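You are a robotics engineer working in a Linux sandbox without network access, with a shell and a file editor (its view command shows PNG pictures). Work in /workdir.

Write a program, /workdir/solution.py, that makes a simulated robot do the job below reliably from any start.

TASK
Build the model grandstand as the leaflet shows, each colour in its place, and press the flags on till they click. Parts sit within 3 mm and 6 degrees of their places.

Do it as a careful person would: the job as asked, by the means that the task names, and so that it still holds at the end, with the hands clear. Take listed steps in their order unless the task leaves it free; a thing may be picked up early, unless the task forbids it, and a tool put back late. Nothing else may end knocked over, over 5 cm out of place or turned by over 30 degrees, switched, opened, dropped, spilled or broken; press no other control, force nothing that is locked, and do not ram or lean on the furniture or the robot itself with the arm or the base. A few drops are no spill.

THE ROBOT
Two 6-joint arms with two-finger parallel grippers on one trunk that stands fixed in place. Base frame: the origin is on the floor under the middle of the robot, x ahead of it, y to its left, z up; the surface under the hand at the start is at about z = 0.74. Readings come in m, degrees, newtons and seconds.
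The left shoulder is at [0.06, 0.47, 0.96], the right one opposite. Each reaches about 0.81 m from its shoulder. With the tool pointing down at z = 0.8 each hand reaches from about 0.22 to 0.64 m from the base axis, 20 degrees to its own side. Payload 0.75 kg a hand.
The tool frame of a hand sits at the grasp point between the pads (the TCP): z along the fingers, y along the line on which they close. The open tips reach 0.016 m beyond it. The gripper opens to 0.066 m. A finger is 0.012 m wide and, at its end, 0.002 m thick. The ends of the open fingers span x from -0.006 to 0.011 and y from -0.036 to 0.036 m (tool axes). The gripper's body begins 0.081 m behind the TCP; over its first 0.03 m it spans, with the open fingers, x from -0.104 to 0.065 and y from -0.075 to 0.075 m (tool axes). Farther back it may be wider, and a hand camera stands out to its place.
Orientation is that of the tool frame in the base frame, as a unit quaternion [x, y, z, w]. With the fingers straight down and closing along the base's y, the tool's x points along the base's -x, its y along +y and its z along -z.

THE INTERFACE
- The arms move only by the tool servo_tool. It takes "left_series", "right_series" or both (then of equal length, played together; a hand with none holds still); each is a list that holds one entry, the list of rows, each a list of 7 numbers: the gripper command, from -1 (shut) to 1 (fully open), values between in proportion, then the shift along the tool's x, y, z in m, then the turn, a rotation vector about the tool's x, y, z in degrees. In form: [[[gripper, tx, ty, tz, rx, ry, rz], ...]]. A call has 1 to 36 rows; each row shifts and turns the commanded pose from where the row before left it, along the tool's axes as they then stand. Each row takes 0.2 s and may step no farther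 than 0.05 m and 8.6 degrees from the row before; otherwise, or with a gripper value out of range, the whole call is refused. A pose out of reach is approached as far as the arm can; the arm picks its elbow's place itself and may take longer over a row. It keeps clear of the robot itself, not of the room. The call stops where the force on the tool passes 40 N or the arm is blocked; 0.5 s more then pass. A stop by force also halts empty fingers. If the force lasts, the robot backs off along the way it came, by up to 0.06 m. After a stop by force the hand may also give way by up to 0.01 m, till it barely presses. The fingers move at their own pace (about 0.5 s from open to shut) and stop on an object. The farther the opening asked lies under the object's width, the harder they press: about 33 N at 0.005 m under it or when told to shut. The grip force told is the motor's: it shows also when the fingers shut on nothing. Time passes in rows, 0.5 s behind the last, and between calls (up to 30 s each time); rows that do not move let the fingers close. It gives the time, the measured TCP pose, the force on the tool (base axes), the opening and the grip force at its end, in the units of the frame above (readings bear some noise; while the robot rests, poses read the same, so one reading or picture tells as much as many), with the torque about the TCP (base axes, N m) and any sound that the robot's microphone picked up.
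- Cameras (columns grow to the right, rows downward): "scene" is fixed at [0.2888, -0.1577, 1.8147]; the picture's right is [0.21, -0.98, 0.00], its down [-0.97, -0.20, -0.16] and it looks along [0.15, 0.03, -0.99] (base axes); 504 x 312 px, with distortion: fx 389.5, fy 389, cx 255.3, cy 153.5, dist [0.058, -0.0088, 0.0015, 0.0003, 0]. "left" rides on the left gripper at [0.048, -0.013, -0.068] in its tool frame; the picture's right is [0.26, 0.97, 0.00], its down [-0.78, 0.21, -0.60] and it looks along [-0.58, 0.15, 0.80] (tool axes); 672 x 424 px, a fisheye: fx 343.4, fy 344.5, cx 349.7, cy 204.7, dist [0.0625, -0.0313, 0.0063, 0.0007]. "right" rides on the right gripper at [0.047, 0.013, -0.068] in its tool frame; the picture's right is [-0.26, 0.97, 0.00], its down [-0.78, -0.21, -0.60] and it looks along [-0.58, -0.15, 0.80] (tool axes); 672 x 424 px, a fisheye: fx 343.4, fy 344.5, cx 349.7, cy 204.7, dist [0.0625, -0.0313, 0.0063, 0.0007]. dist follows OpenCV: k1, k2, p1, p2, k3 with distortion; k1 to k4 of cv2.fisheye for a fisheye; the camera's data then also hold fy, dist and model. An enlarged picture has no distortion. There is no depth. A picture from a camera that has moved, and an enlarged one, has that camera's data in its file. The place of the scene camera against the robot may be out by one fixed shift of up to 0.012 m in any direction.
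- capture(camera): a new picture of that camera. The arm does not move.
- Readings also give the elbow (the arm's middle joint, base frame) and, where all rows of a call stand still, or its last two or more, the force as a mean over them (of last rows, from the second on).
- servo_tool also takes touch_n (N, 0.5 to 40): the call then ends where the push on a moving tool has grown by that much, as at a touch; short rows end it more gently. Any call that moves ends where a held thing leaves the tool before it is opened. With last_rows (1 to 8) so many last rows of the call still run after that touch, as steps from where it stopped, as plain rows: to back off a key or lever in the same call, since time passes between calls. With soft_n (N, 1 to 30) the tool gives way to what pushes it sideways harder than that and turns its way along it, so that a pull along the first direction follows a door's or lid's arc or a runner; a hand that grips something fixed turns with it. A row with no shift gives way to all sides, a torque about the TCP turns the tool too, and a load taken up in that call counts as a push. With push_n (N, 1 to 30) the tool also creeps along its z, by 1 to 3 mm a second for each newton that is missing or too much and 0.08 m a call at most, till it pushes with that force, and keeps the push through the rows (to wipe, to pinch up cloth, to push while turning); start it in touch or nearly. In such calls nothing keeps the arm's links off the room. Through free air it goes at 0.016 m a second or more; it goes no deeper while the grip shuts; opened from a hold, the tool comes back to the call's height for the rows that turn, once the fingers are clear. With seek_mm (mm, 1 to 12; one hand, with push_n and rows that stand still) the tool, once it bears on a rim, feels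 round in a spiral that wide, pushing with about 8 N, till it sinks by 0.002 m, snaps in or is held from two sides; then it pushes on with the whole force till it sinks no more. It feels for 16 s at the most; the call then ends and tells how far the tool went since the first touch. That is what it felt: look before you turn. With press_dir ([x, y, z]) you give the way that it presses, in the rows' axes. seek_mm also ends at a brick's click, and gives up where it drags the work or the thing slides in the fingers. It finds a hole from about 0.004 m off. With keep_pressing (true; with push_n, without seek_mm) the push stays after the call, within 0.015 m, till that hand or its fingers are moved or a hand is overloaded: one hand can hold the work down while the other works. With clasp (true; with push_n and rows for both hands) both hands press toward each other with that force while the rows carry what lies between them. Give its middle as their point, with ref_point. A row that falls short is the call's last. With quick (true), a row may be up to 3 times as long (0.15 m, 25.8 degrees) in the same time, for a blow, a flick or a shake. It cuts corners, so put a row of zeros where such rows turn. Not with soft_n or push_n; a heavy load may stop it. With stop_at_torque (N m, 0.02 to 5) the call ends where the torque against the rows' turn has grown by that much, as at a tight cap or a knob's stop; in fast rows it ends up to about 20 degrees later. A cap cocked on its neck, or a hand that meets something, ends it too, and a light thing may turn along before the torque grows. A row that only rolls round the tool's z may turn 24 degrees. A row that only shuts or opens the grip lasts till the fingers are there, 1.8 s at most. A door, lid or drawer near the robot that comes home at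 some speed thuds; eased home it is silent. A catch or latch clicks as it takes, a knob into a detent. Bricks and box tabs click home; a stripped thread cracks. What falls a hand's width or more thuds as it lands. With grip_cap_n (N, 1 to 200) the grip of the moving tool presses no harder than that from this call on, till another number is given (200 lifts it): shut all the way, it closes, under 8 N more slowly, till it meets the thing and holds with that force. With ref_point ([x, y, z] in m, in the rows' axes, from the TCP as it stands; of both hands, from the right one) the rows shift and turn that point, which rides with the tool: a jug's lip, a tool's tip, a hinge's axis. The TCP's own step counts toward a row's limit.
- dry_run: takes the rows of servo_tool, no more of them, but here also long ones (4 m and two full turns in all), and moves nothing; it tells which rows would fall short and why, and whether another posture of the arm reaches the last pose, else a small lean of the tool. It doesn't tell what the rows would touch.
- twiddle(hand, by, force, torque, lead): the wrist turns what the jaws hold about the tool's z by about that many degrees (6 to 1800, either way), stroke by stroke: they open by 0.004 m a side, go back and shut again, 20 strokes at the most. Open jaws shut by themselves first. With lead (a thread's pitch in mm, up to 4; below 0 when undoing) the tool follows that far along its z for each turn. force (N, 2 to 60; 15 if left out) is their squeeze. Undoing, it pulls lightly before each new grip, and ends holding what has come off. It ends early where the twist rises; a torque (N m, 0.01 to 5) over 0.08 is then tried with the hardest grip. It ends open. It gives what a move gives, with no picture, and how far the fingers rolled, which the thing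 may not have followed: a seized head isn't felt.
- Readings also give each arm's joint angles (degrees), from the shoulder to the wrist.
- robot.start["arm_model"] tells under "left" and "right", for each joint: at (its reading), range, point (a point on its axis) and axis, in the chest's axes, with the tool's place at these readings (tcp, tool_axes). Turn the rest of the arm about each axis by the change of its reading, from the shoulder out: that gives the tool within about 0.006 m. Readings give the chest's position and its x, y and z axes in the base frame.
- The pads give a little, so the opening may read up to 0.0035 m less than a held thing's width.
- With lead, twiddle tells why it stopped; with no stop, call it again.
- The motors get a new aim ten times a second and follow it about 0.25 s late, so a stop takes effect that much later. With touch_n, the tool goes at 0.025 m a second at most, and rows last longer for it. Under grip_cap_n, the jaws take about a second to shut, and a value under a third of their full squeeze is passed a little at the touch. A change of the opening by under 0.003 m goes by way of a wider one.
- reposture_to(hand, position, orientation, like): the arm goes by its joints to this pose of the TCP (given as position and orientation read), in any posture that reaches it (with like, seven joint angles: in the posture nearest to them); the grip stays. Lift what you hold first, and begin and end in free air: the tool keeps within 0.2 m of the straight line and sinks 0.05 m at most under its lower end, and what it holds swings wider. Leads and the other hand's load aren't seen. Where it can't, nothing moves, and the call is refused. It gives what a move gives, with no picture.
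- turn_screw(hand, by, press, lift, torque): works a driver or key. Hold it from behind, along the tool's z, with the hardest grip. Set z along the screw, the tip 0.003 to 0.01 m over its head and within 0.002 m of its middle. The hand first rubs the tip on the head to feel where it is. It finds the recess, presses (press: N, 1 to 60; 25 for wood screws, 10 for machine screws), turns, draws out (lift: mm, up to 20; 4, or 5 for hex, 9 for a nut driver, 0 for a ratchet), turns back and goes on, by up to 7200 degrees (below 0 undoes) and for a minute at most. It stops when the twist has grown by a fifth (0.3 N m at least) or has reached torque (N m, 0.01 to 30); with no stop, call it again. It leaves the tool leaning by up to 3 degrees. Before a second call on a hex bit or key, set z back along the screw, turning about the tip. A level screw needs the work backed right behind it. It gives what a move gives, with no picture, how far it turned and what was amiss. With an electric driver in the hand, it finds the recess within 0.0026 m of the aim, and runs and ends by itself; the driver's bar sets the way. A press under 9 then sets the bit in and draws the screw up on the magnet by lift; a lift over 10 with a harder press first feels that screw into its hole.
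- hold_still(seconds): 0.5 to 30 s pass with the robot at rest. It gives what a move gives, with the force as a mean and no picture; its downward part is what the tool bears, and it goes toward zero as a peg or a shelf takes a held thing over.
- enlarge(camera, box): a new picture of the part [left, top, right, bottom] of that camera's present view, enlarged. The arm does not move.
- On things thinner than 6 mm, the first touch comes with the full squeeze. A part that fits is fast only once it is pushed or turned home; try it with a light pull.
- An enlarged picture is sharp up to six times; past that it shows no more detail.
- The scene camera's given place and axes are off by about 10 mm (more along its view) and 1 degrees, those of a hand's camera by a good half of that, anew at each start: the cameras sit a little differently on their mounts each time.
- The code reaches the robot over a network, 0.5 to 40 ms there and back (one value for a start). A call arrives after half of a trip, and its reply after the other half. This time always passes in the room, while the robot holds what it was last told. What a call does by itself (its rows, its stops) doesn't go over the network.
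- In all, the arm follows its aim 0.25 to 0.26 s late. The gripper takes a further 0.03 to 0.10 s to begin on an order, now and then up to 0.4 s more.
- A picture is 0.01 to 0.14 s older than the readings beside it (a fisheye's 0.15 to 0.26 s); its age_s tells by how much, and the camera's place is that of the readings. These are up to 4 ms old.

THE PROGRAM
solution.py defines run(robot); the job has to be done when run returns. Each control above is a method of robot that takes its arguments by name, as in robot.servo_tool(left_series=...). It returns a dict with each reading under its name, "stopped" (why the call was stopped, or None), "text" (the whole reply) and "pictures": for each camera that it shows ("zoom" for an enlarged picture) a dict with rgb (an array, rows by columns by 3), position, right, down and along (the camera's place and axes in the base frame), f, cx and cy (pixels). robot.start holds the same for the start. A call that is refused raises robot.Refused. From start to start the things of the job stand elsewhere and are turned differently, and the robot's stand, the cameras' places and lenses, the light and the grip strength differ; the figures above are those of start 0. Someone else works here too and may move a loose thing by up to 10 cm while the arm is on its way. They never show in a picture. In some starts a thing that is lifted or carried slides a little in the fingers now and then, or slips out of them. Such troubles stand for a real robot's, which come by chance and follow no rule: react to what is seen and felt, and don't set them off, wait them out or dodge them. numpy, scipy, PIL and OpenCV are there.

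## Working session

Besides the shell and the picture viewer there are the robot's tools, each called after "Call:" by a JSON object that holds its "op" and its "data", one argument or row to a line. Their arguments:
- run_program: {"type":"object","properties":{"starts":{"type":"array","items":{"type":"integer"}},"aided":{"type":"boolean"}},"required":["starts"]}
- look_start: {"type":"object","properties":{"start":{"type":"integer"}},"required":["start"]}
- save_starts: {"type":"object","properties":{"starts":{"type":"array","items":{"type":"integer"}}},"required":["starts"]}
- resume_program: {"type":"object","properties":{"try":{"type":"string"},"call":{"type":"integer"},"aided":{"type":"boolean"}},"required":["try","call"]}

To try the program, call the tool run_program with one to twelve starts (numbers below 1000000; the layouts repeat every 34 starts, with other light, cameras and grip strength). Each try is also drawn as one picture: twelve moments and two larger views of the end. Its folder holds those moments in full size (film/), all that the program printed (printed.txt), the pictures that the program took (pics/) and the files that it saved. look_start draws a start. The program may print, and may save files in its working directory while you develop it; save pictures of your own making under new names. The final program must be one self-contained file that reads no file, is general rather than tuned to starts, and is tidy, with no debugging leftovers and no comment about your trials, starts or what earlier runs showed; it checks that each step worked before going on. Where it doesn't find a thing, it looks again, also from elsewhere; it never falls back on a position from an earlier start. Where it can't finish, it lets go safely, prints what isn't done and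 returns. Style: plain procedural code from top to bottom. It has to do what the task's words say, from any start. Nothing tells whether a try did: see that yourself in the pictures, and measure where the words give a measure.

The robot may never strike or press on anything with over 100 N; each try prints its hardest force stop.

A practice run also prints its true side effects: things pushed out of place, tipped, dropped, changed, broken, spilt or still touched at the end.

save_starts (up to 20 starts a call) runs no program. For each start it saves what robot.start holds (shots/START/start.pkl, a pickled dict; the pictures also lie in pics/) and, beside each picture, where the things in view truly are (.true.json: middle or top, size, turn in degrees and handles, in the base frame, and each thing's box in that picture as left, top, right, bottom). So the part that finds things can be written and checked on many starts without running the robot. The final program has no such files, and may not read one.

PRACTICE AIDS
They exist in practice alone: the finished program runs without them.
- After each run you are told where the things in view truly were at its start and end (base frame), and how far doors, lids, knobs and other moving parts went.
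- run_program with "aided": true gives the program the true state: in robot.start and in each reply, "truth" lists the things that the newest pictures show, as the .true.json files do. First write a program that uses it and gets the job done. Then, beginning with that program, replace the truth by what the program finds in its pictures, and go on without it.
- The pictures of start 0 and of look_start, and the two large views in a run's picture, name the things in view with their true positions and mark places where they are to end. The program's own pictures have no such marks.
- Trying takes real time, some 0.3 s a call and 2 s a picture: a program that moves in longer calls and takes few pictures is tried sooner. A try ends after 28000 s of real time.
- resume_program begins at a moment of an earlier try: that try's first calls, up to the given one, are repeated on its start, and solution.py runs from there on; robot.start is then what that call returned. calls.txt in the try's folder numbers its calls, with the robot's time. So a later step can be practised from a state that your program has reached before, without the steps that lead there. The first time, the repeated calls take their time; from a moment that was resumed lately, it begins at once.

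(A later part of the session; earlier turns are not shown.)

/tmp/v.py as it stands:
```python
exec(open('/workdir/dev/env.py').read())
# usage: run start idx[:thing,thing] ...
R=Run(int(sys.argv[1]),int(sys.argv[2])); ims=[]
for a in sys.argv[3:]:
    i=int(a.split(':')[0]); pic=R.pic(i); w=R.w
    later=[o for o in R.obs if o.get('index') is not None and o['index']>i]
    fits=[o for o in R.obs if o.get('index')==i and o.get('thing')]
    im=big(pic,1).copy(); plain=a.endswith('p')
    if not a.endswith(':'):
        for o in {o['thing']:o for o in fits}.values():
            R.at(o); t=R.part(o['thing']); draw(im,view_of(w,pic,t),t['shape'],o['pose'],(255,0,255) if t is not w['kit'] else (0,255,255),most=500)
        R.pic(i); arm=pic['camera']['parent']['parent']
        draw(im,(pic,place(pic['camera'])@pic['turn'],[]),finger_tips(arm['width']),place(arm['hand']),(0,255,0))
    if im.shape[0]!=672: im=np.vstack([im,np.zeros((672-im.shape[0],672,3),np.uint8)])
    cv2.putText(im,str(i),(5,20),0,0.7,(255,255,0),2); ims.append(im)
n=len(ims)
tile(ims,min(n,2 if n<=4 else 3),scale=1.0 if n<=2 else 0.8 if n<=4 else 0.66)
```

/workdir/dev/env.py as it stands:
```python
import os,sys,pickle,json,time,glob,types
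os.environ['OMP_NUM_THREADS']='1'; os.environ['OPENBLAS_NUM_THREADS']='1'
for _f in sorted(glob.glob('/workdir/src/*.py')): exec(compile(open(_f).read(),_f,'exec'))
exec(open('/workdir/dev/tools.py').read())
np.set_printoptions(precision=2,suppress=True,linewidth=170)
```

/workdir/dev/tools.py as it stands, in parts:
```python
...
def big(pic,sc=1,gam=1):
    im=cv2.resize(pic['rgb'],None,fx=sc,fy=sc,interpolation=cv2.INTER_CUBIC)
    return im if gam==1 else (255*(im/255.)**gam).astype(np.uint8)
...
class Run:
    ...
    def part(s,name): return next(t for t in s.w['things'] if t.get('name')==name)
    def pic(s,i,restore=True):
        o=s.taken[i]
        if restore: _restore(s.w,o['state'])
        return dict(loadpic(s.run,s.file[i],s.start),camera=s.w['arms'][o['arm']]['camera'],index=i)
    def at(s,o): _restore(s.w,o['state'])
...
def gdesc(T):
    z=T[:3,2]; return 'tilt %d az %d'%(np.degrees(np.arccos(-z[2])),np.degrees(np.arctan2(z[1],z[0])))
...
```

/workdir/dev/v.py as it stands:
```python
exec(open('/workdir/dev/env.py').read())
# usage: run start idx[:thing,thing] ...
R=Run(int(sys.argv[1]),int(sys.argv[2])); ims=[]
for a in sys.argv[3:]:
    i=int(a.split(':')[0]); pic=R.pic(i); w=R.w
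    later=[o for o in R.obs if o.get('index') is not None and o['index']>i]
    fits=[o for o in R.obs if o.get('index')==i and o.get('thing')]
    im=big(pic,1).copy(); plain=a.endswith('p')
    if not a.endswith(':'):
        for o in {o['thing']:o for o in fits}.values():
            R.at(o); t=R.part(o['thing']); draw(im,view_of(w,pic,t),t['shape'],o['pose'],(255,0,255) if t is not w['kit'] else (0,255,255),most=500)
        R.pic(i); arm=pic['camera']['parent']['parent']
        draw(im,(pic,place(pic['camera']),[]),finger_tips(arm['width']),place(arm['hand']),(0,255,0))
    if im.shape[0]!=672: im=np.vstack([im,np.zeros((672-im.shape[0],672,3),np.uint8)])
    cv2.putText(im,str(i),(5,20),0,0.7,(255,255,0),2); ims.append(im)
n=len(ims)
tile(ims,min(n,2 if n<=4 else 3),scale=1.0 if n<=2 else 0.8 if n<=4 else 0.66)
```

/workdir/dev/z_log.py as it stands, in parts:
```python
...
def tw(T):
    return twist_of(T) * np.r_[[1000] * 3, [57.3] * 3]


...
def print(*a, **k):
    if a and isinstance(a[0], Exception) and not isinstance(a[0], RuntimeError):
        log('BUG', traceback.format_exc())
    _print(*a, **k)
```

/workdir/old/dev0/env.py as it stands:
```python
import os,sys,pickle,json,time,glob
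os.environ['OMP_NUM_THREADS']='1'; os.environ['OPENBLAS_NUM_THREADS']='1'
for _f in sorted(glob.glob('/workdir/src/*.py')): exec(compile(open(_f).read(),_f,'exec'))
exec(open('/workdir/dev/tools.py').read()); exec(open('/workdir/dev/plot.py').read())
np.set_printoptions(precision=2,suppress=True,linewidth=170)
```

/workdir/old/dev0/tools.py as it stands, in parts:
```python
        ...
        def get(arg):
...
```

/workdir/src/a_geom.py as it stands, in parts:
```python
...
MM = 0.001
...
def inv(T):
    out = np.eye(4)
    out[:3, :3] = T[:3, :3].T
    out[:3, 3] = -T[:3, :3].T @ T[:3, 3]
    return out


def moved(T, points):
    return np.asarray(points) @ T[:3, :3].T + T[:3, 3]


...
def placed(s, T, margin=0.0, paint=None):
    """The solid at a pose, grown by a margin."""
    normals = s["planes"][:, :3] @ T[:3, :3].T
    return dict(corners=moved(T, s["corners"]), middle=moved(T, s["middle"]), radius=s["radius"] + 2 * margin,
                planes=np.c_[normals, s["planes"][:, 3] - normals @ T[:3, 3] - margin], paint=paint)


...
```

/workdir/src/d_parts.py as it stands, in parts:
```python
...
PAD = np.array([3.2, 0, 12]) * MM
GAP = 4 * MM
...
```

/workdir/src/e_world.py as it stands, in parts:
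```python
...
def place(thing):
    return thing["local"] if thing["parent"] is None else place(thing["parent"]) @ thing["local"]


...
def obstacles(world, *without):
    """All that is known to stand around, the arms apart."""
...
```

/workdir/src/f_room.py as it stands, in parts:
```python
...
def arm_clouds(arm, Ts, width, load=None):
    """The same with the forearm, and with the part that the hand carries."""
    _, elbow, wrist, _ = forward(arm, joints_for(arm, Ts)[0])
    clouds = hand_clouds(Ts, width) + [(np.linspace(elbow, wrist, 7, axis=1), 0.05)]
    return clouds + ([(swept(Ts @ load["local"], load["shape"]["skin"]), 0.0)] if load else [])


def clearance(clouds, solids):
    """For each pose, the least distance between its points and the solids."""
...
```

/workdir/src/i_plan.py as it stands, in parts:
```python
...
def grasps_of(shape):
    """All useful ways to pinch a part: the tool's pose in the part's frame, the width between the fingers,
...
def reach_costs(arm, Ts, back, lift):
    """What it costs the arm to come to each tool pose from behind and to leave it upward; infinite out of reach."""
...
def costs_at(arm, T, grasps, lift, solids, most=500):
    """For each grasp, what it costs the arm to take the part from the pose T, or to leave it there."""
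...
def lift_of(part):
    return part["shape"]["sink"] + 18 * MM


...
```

View /tmp/m.png

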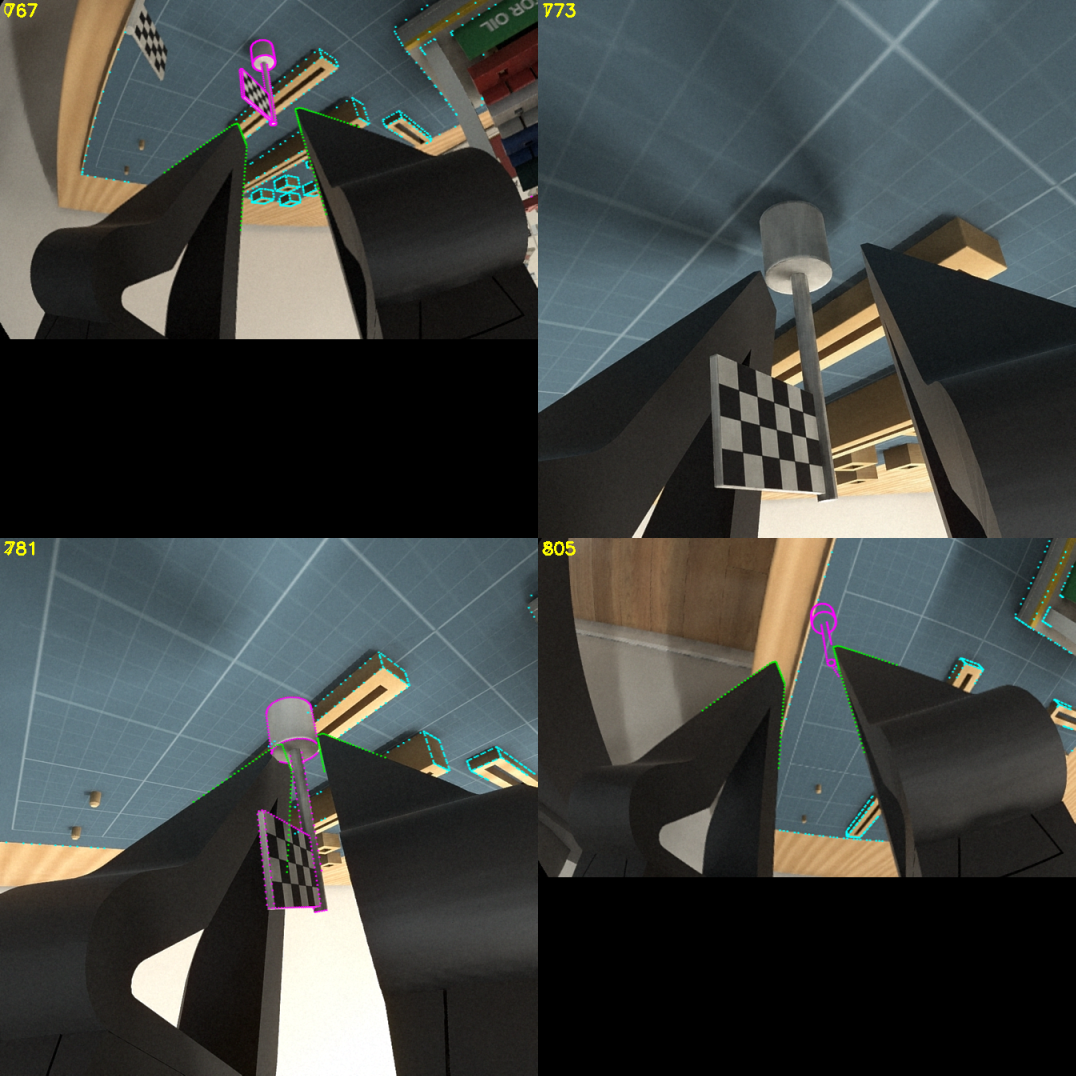

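```bash
cd /workdir && cat > /tmp/e.py <<'EOF'
exec(open('/workdir/dev/env.py').read())
R=Run(23,0); w=R.w; arm=w['arms'][1]
for i in (748,768,773,781):
    R.pic(i); f=R.part('right flag'); T=place(arm['hand'])
    top=moved(inv(T)@place(f),np.array([(0,0,54),(0,-25,53),(0,0,0)])*MM)*1000
    S=[placed(s,place(f)) for s in f['shape']['bulk']]
    print(i,tw(f['local']),'top in tool',top.round().tolist(),[round(clearance([c],S)[0]*1000) for c in arm_clouds(arm,T[None],arm['width'])], arm['joints'])
EOF
python /tmp/e.py; ls runs/023_start0/film; python dev/v.py 23 0 744 760 763 764
```

```text
748 [-196.28 -166.66  -19.81   -0.01   -0.02   45.55] top in tool [[78.0, 34.0, -29.0], [63.0, 14.0, -28.0], [78.0, 34.0, 25.0]] [40, 40, 40, 39, 40, 33, 31, 24, 37, 33, 40, 40, 40] [ 31.99  29.24 108.96  -1.74  40.07  22.17]
768 [-196.28 -166.66  -19.81   -0.01   -0.02   45.55] top in tool [[53.0, -31.0, 11.0], [33.0, -35.0, 24.0], [81.0, -31.0, 57.0]] [23, 30, 40, 40, 40, 40, 40, 40, 40, 40, 40, 40, 40] [ 52.61  20.07 115.82 -42.82  49.33 115.8 ]
773 [-196.28 -166.66  -19.81   -0.01   -0.02   45.55] top in tool [[52.0, -29.0, -62.0], [31.0, -33.0, -49.0], [79.0, -29.0, -16.0]] [36, 12, 5, -2, 40, 40, 40, 40, 14, 3, 40, 27, 40] [ 46.92  29.74 116.11 -51.63  39.55 122.18]
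781 [-196.28 -166.66  -19.81   -0.01   -0.02   45.55] top in tool [[64.0, -29.0, -35.0], [44.0, -33.0, -21.0], [92.0, -29.0, 12.0]] [32, 17, 23, 23, 40, 40, 39, 38, 40, 24, 40, 40, 40] [ 47.45  25.13 115.96 -47.45  43.13 117.08]
00_0s.png
01_83s.png
02_190s.png
03_382s.png
04_758s.png
05_1035s.png
06_1278s.png
07_1760s.png
08_2408s.png
09_2966s.png
10_3475s.png
11_3884s.png
```

```bash
cd /workdir && cat > /tmp/e.py <<'EOF'
exec(open('/workdir/dev/env.py').read())
for run,s,i in ((23,3,174),(23,4,189)):
    R=Run(run,s); o=[o for o in R.obs if o.get('step') and o['index']==i][0]; R.at(o); w=R.w; p=R.part(o['step'])
    print(p['name'],tw(p['local']),tw(place(p)), 'up',p['local'][:3,2])
    g=grasps_of(p['shape']); S=obstacles(w,p)
    for arm in w['arms']:
        Ts=place(p)@g['G']; c=reach_costs(arm,Ts,g['back'],lift_of(p)); ids=np.flatnonzero(np.isfinite(c))
        print(arm['name'],len(Ts),len(ids))
        if len(ids):
            room=clearance(arm_clouds(arm,Ts[ids],g['width'][ids]+2*GAP),S); k=np.argsort(-room)[:3]
            print(np.round(room[k]*1000,1),[(gdesc(Ts[ids[j]]),np.round(moved(g['G'][ids[j]],PAD)*1000).tolist()) for j in k], np.isfinite(costs_at(arm,place(p),g,lift_of(p),S)).sum())
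            j=ids[k[0]]; print([round(clearance([c],S)[0]*1000) for c in arm_clouds(arm,Ts[j][None],g['width'][j]+2*GAP)])
    pins=[o['index'] for o in R.obs if o.get('pin')=='white row']; print(pins)
EOF
python /tmp/e.py; grep -h ' pin .*white row' runs/023_start[34]/log.txt
```

```text
white row [-197.81  329.02  -22.15  -33.13   -0.26  176.29] [272.14 254.71 741.62 -33.26  -0.34 176.58] up [-0.36 -0.    0.93]
left 1316 205
[-5.  -5.1 -5.1] [('tilt 26 az 36', [0.0, 0.0, 6.0]), ('tilt 21 az 0', [0.0, -58.0, 4.0]), ('tilt 21 az 0', [0.0, -58.0, 4.0])] 0
[1, 15, 40, 40, -5, 5, 23, 31, -20, 26, 3, -10, -2]
right 1316 0
[32]
white row [-194.04  219.89  -18.78  -25.92   -1.29  172.14] [270.49  91.38 745.19 -25.89  -1.31 171.95] up [-0.29  0.    0.96]
left 1316 175
[-9.3 -9.7 -9.7] [('tilt 23 az 39', [0.0, -64.0, 7.0]), ('tilt 35 az 58', [0.0, -58.0, 6.0]), ('tilt 23 az 39', [0.0, -58.0, 6.0])] 0
[2, 13, 33, 40, 6, 20, 40, 40, -9, 34, 19, 2, 6]
right 1316 110
[-9.3 -9.6 -9.9] [('tilt 23 az 39', [0.0, -58.0, 6.0]), ('tilt 23 az 39', [0.0, -58.0, 6.0]), ('tilt 23 az 39', [0.0, -58.0, 8.0])] 0
[5, 19, 40, 40, 1, 12, 33, 39, -9, 32, 22, 1, 7]
[33]
  32   59.7 pin 32 white row True [-204.  333.  -14.] [-197.84  329.03  -22.06  -33.11   -0.27  176.29]
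  33   59.2 pin 33 white row True [-199.  226.  -14.] [-194.    219.91  -18.8   -25.92   -1.28  172.14]
```

```bash
cd /workdir && grep -h 'pin .*orange\|hunting\|HUNT' runs/023_start13/log.txt | head -12; grep -h 'hunting\|HUNT' runs/023_start10/log.txt runs/023_start0/log.txt | head -8; python - <<'EOF'
exec(open('/workdir/dev/env.py').read())
R=Run(23,13); print([i for i in R.taken if 388<i<450])
ims=[big(R.pic(i)) for i in (393,396,400,404) if i in R.taken]
EOF
```

```text
  45   77.2 pin 45 orange figure False [ 155. -330.  -15.] 
  57   97.9 pin 57 orange figure False [ 151. -341.  -10.] 
  68  122.2 pin 68 orange figure False [ 150. -332.  -16.] 
 390  619.2 hunting orange figure [ 674.94 -400.18  749.08]
 404  649.7 HUNT orange figure False 
 413  667.0 pin 413 orange figure False [ 149. -336.  -16.] 
 435  714.7 hunting orange figure [ 669.14 -406.35  747.91]
 448  742.4 HUNT orange figure False 
 459  767.9 pin 459 orange figure False [ 149. -336.  -16.] 
 480  815.1 pin 480 orange figure False [ 154. -331.  -10.] 
 482  819.5 hunting orange figure [ 669.59 -406.33  748.  ]
 495  847.2 HUNT orange figure False 
 784 1241.3 hunting left flag [316.88  84.76 772.97]
 797 1267.2 HUNT left flag False 
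 825 1317.1 hunting left flag [316.97  83.88 772.97]
 838 1342.2 HUNT left flag False 
 316  491.9 hunting yellow figure [390.54 -57.31 760.6 ]
 329  518.8 HUNT yellow figure False 
 757 1194.6 hunting left flag [ 388.29 -261.06  772.52]
 764 1207.4 HUNT left flag True [-119.59 -187.85  -18.2     0.07   -0.16 -110.44]
[393, 394, 396, 397, 399, 400, 403, 404, 406, 408, 410, 412, 413, 415, 417, 419, 421, 423, 425, 427, 429, 431, 433, 435, 437, 438, 440, 441, 444, 445, 447, 448]
```

```bash
cd /workdir; wc src/*.py; cat mk.sh; ls dev; ls runs | tail -20
```

```text
   274   1506  10801 src/a_geom.py
   164   1199   8737 src/b_fit.py
    99    637   4727 src/c_arm.py
   174   1610  10283 src/d_parts.py
   269   1491  12928 src/e_world.py
   131    918   7105 src/f_room.py
    99    575   4378 src/g_move.py
   240   1844  14117 src/h_find.py
   157   1176   9637 src/h_hunt.py
   206   1549  11473 src/i_plan.py
   329   1947  15840 src/j_job.py
  2142  14452 110026 total
#!/bin/sh
# mk.sh            -> final file;  mk.sh dev [experiment] -> with logging
cd /workdir
if [ "$1" = dev ]; then cat src/*.py dev/z_log.py $2 > solution.py; else cat src/*.py > solution.py; fi
python -c "import ast;ast.parse(open('/workdir/solution.py').read())" && wc -l solution.py
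basem.py
calib.py
cols.py
e1.py
e2.py
e3.py
e4.py
e5.py
e6.py
e7.py
e8.py
env.py
fing2.py
fingm.py
kin0.py
lg.sh
lib0.py
partm.py
plot.py
pp.py
sm.sh
sub.py
tools.py
v.py
x1.py
x2.py
x3.py
x_move.py
z_log.py
017_start2
017_start3
017_start6
018_start3
019_start3
020_start1
020_start3
021_start12
021_start2
021_start9
022_start1
022_start2
023_start0
023_start10
023_start13
023_start14
023_start3
023_start4
023_start5
023_start9
```

```bash
cd /workdir; cat src/j_job.py
```

```text
# ---------------------------------------------------------------- taking and leaving parts

def about_pad(part, shift_mm, turn_deg):
    """The covariance of a held part's twist, from standard deviations at the pads, in the tool's axes."""
    return spread_about(inv(part["local"]) @ pose(PAD), shift_mm, turn_deg)


def middle_of(part):
    return moved(place(part), part["shape"]["middle"])


def shows_paint(world, pic, part):
    """Whether the part's paint shows where the part is believed to be, as far as that place can be seen."""
    _, camera, blockers = view_of(world, pic, part)
    own = [s for s, paint in zip(part["shape"]["bulk"], part["shape"]["paints"]) if paint == "own"]
    points = moved(place(part), np.concatenate([s["middle"] + k * (s["corners"] - s["middle"]) for s in own for k in (0.3, 0.6)]))
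    uv = to_pixels(pic, moved(inv(camera), points))
    uv = uv[in_picture(pic, uv, 2) & ~shaded(blockers, camera[:3, 3], points, 1 * MM)]
    return len(uv) < 5 or (paint_maps(tints(sample(smooth(pic), uv[None])), pic["camera"], [part["paint"]]) > 0).mean() > 0.25


def inspect(world, arms, part, doubt, point=None, half=None):
    """Measures the kit, the part's support and the part in new pictures by the arms' cameras.
    Gives whether the part is there, or None where too little of its place shows."""
    pics = [take_picture(world, arm, point, half) for arm in arms]
    for pic in pics:
        observe_kit(world, pic)
    if part["support"] is not world["kit"] and part["support"]["built"]:
        observe(world, part["support"], pics)
    score = observe(world, part, pics, doubt)
    if score is not None:
        return bool(score > 0.62 or score > 0.42 and any(shows_paint(world, pic, part) for pic in pics))


def check_load(world, arms, part):
    """Measures how the part sits in the fingers, even if it has slid far."""
    for doubt in (about_pad(part, 4, 8), about_pad(part, (7, 1, 7), (6, 25, 6))):
        if inspect(world, arms, part, doubt, middle_of(part), 0.02 + 1.1 * part["shape"]["radius"]) is not False:
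            return
    need(False, f"the {part['name']} has shifted in the fingers")


def stand_off(world, arm, T):
    """The nearest pose above or behind a tool pose that leaves room for the errors of a long move."""
    steps = np.array(list(itertools.product((0, 0.015, 0.03), (0, 0.01, 0.02, 0.035, 0.05))))
    Ts = np.array([raised(T @ pose((0, 0, -back)), height) for back, height in steps])
    room = clearance(arm_clouds(arm, Ts, arm["width"], arm["held"]), surroundings(world, arm, arm["held"]))
    return Ts[np.argmax(room.clip(None, 0.014) - steps @ (0.1, 0.05) - (joints_for(arm, Ts)[1] < 0))]


def let_go(world, arm):
    """Takes the load off the arm, opens the fingers a little and draws them back."""
    part, grasp = arm["held"], arm["grasp"]
    drive(world, arm, place(arm["hand"])[None], False)
    arm["held"] = None
    if arm["grip"] == -1:
        set_fingers(world, arm, max(grasp["width"], arm["width"]) + 2 * GAP)
    if part and part["parent"] is arm["hand"]:
        attach(world, part, world["kit"])
    arm["grasp"] = None
    slide(world, arm, place(arm["hand"]) @ pose((0, 0, -grasp["back"])), 0.006)


def take(world, arm, part, grasp):
    """Grips a part that lies, stands or is held out by the other hand, and brings it clear."""
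    other, shape, G, wide = other_arm(world, arm), part["shape"], grasp["G"], grasp["width"] + 2 * GAP
    behind, doubt = G @ pose((0, 0, -grasp["back"])), spread_about(pose(shape["middle"]), 3, 4)

    def expect(condition, trouble):
        if not condition and not other["held"]:
            lose(world, part)
        need(condition, trouble)

    if not other["held"]:
        go_home(world, other)
    if wide > arm["width"] and clearance(hand_clouds(place(arm["hand"])[None], wide), obstacles(world))[0] < 4 * MM:
        go_home(world, arm)
    set_fingers(world, arm, wide)
    travel(world, arm, stand_off(world, arm, place(part) @ behind))
    there = inspect(world, [arm], part, doubt)
    if shape["radius"] < 0.04:
        there = inspect(world, [arm], part, doubt, middle_of(part), 0.04)
    expect(there is not False, f"the {part['name']} is no longer where it was")
    arm["grasp"] = grasp
    slide(world, arm, place(part) @ behind)
    settle(world, arm, place(part) @ behind, (1.5, 2.5))
    slide(world, arm, place(part) @ G @ pose((0, 0, -1 * MM)), 0.006)
    inspect(world, [arm], part, None, moved(place(arm["hand"]), PAD), 0.045)
    settle(world, arm, place(part) @ G, (1, 1))
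    off = twist_of(inv(G @ pose(PAD)) @ inv(place(part)) @ place(arm["hand"]) @ pose(PAD))
    need(norm(off[:3]) < 2.5 * MM, f"the fingers don't get to the {part['name']}")
    set_fingers(world, arm, 0.0)
    expect(abs(arm["width"] + 1 * MM - grasp["width"]) < 2.5 * MM, f"the fingers missed the {part['name']}")
    arm["held"] = part
    part["local"] = inv(G @ pose(PAD) @ from_twist(off * (1, 0, 1, 0.5, 1, 0)) @ pose(-PAD))
    assume(world, part, arm["hand"], part["local"], about_pad(part, (1, 0.4, 1), (1.5, 2.5, 1)))
    if other["held"]:
        let_go(world, other)
        go_home(world, other)
    else:
        slide(world, arm, raised(place(arm["hand"]), lift_of(part) + 4 * MM), 0.006, False)
    check_load(world, [arm], part)


def carry(world, arm, T):
    """Takes the held part to a pose, or a little off it where room is scarce."""
    go_home(world, other_arm(world, arm))
    travel(world, arm, stand_off(world, arm, T @ inv(arm["held"]["local"])))
    loosen(world, arm["held"], about_pad(arm["held"], 0.3, 0.5))


def set_down(world, arm, spot):
    """Rests the held part on a clear spot."""
    part = arm["held"]
    local = inv(place(world["kit"])) @ spot
    carry(world, arm, raised(spot, 20 * MM))
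    for height, step in ((5 * MM, 0.005), (-2 * MM, 0.002)):
        inspect(world, [arm], part, about_pad(part, 4, 8))
        slide(world, arm, raised(place(world["kit"]) @ local, height) @ inv(part["local"]), step, height > 0)
    let_go(world, arm)
    assume(world, part, world["kit"], local, spread_about(poses(local[:3, :3].T, part["shape"]["middle"]), (2, 2, 0.5), (1, 1, 2)))


def put_aside(world, arm):
    """Lets the held part go just above the mat, in whatever way brings it lowest."""
    part, kit, solids = arm["held"], place(world["kit"]), obstacles(world, arm["held"])
    R = np.concatenate([about(2, np.arange(0, 360, 45.0)) @ about(1, 180.0 - tilt) @ about(2, roll)
                        for tilt in (0, 30, 55) for roll in (0.0, 90.0, 180.0, 270.0)])
    Ts = (poses(R, moved(kit, MAT_SPOTS[::3])[:, None]) @ pose(-moved(part["local"], part["shape"]["middle"]))).reshape(-1, 4, 4)
    Ts = Ts[joints_for(arm, raised(Ts, 0.03))[1] > 8]
    lowest = np.min([cloud[..., 2].min(1) - pad for cloud, pad in arm_clouds(arm, Ts, arm["width"], part)], 0)
    heights = kit[2, 3] + (MAT + 3) * MM - lowest
    Ts = raised(Ts, heights)
    room = clearance(arm_clouds(arm, Ts, OPEN, part), standing(world, solids))
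    T = Ts[np.argmin(heights - room + (joints_for(arm, Ts)[1] < 3) + 0.01 * Ts[:, 2, 2])]
    carry(world, arm, raised(T, 20 * MM) @ part["local"])
    slide(world, arm, T, 0.004, False)
    let_go(world, arm)
    lose(world, part)


# ---------------------------------------------------------------- putting parts in

def off_goal(part, goal):
    """By how much each of the part's feet lies off its place, and by how many degrees it is turned."""
    feet, T = part["shape"]["feet"], inv(place(part["support"])) @ place(part)
    return moved(T, feet) - moved(goal, feet), norm(turn_of(inv(goal) @ T))


def sits_right(part, goal):
    off, turn = off_goal(part, goal)
    return np.abs(off[:, 2]).max() < 1.8 * MM and np.linalg.norm(off, axis=1).max() < 2.6 * MM and turn < 5


def confirm(world, arms, part, goal):
    """Whether a part sits in its place, as the arms' cameras see it or else from other sides."""
    shape, sights = part["shape"], []
    for _ in range(3):
        if sights or not arms:
            points = moved(place(part), shape["skin"][thinned(np.arange(len(shape["skin"])), 30)[0]])
            arms = [arm for arm in world["arms"] if go_and_see(world, arm, points, 0.14 + shape["radius"], (35, 20, 55), [], sights)]
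        loosen(world, part, spread(1, 1.5))
        there = inspect(world, arms, part, spread(3, 6), middle_of(part), 0.03 + 0.8 * shape["radius"])
        if there and sits_right(part, goal):
            return True
        sights += [unit(middle_of(part) - place(arm["camera"])[:3, 3]) for arm in arms]
    if not there:
        lose(world, part)
    return False


def put_in(world, arm, spot):
    """Lines the held part up over a place, with the other camera looking on from the side, and puts it in."""
    part, helper = arm["held"], other_arm(world, arm)
    shape, sink, support = part["shape"], part["shape"]["sink"], part["support"]
    goal = inv(place(support)) @ spot

    def over(height, aside=(0, 0)):
        return place(support) @ pose((*aside, height)) @ goal

    def lower(*stops, step=0.0015, free=False):
        Ts = [place(arm["hand"])] + [over(*stop) @ inv(part["local"]) for stop in stops]
        drive(world, arm, np.concatenate([line(A, B, step) for A, B in zip(Ts, Ts[1:])]), free)
        if not free:
            loosen(world, arm["hand"], spread(0.7, 0.2))
            loosen(world, part, about_pad(part, 0.5, 1))
            loosen(world, world["kit"], spread((0.2, 0.2, 0), (0, 0, 0.05)))

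    def measure():
        inspect(world, watchers, part, about_pad(part, 4, 8), moved(over(sink), (0, 0, 0.008)), 0.03 + 0.8 * shape["radius"])
        return off_goal(part, goal)

    def enters():
        lower((sink + 11 * MM, (-2 * MM, 0)), step=0.005, free=True)
        lower((sink + 7 * MM, (-2 * MM, 0)), (sink + 3.5 * MM,), free=True)
        off, turn = measure()
        if np.abs(off[:, :2]).max() > 1.2 * MM or turn > 2.5:
            lower((sink + 2.5 * MM,), free=True)
        aside = np.zeros(2)
        for depth in np.array([4.5, 5.5, 6, 6.5]) * MM:
            lower((sink + 0.5 * MM, aside), (sink - depth, aside))
            off, turn = measure()
            if off[:, 2].max() < sink - 2.6 * MM and turn < 6:
                return True
            aside = np.clip(aside - 0.6 * off[:, :2].mean(0), -2 * MM, 2 * MM)
        return False

    def goes_home():
        for press in np.array([2, 4, 7, 10, 13]) * MM:
            lower((-press,), step=0.002)
            height = measure()[0][:, 2].max()
            if part["clicked"] if part["clicks"] else height < 0.8 * MM:
                return True
        return height < 2 * MM

    carry(world, arm, over(lift_of(part)))
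    points = np.concatenate([moved(over(height), shape["feet"]) for height in (sink + 1 * MM, sink + 12 * MM)])
    lowered = [s for height in (0, sink) for s in arm_solids(world, arm, over(height) @ inv(part["local"]))]
    sight = unit(points.mean(0) - moved(over(sink) @ inv(part["local"]), arm["camera"]["local"][:3, 3]))
    watchers = [arm] + [helper] * go_and_see(world, helper, points, 0.14 + 0.8 * shape["radius"], (30, 20, 42, 55), lowered, [sight])
    check_load(world, watchers, part)
    for last in (False, True):
        if enters() and goes_home() or part["clicked"]:
            break
        lower((lift_of(part),), step=0.005)
        need(not last, f"the {part['name']} doesn't go in")
    let_go(world, arm)
    need(confirm(world, watchers, part, goal) or part["clicked"], f"the {part['name']} doesn't sit right")
    part.update(known=True, built=miss(goal, part["goal"], np.zeros((1, 3))) < 1 * MM)
    assume(world, part, support, part["goal"] if part["built"] else goal, SNUG)


def review(world):
    """Looks the model over from the front; a part that no longer sits in its place is to be built again."""
    built, kit = [part for part in world["parts"] if part["built"] and not part["clicked"]], place(world["kit"])
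    points = moved(kit, np.array(list(itertools.product((-50, -20, 20), (-100, -40, 40, 100), (25, 70)))) * MM)
    low = world["parts"][-1]["support"]["built"]
    arms = [arm for arm in world["arms"] if go_and_see(world, arm, points, 0.26, (25, 15, 35) if low else (50, 35, 65))]
    pics = [take_picture(world, arm, points.mean(0), 0.14) for arm in arms]
    for pic in pics:
        observe_kit(world, pic)
    scores = [observe(world, part, pics, spread(3, 6)) for part in built]
    for part, score in zip(built, scores):
        if score is not None and (score < 0.45 or not sits_right(part, part["goal"])):
            part["built"] = confirm(world, [], part, part["goal"])


# ---------------------------------------------------------------- the job

def next_step(world, part):
    """Does what comes next to get the part into its place."""
    for arm in world["arms"]:
        if arm["held"] and (arm["held"] is not part or sum(G is arm["grasp"]["G"] for G in part["failed"]) > 1):
            put_aside(world, arm)
    if not part["known"]:
        find_again(world, part)
    step = plan(world, part, 7)
    arm = step["arm"]
    if not arm["held"]:
        part["tried"] = step["grasp"]["G"]
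        take(world, arm, part, step["grasp"])
        step = plan(world, part, 12 if step["kind"] == "build" else 0)
    if step["kind"] == "hand":
        carry(world, arm, step["spot"])
        part["tried"] = step["regrasp"]["G"]
        take(world, step["taker"], part, step["regrasp"])
    elif step["kind"] == "rest":
        set_down(world, arm, step["spot"])
    else:
        put_in(world, arm, step["spot"])


def recover(world):
    """After a mishap: notes what the hands have lost, and draws the empty ones back."""
    for arm in world["arms"]:
        part, arm["held"] = arm["held"], None
        if part and arm["width"] > 1 * MM:
            send(world, arm, [], 2)
        if part and part["parent"] is arm["hand"]:
            if arm["width"] > 1 * MM:
                arm["held"] = part
            else:
                lose(world, part)
    for arm in world["arms"]:
        if arm["grasp"] and not arm["held"]:
            let_go(world, arm)


def attempt(world, action, *arguments):
    """Does an action and, if it goes wrong, says so and gets the hands free. Gives whether it went well."""
    for round_number in range(3):
        try:
            if round_number:
                recover(world)
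            else:
                action(world, *arguments)
            return round_number == 0
        except (RuntimeError, ValueError, IndexError, world["robot"].Refused) as trouble:
            print(trouble)
    return False


def next_part(world):
    """The first part, in the leaflet's order, that can be built now. One that has failed often waits for the rest."""
    ready = [part for part in world["parts"] if not part["built"] and part["steps"] < 16 and all(each["built"] for each in part["after"])]
    return min(ready, key=lambda part: part["steps"] // 8, default=None)


def run(robot):
    world = make_world(robot)
    parts, roof = world["parts"], world["parts"][-1]["support"]
    if attempt(world, get_bearings) or attempt(world, get_bearings):
        attempt(world, survey, parts)
        while part := next_part(world):
            part["steps"] += 1
            if not attempt(world, next_step, part):
                part["failed"].append(part["tried"])
            if part["built"] and any(next_part(world) is each for each in (roof, None)):
                attempt(world, review)
    for arm in world["arms"]:
        if arm["held"]:
            attempt(world, put_aside, arm)
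    for arm in world["arms"]:
        attempt(world, go_home, arm)
    for part in parts:
        if not part["built"] or part["clicks"] and not part["clicked"]:
            print(f"not done: the {part['name']} " + ("didn't click" if part["built"] else "is not in its place"))
```

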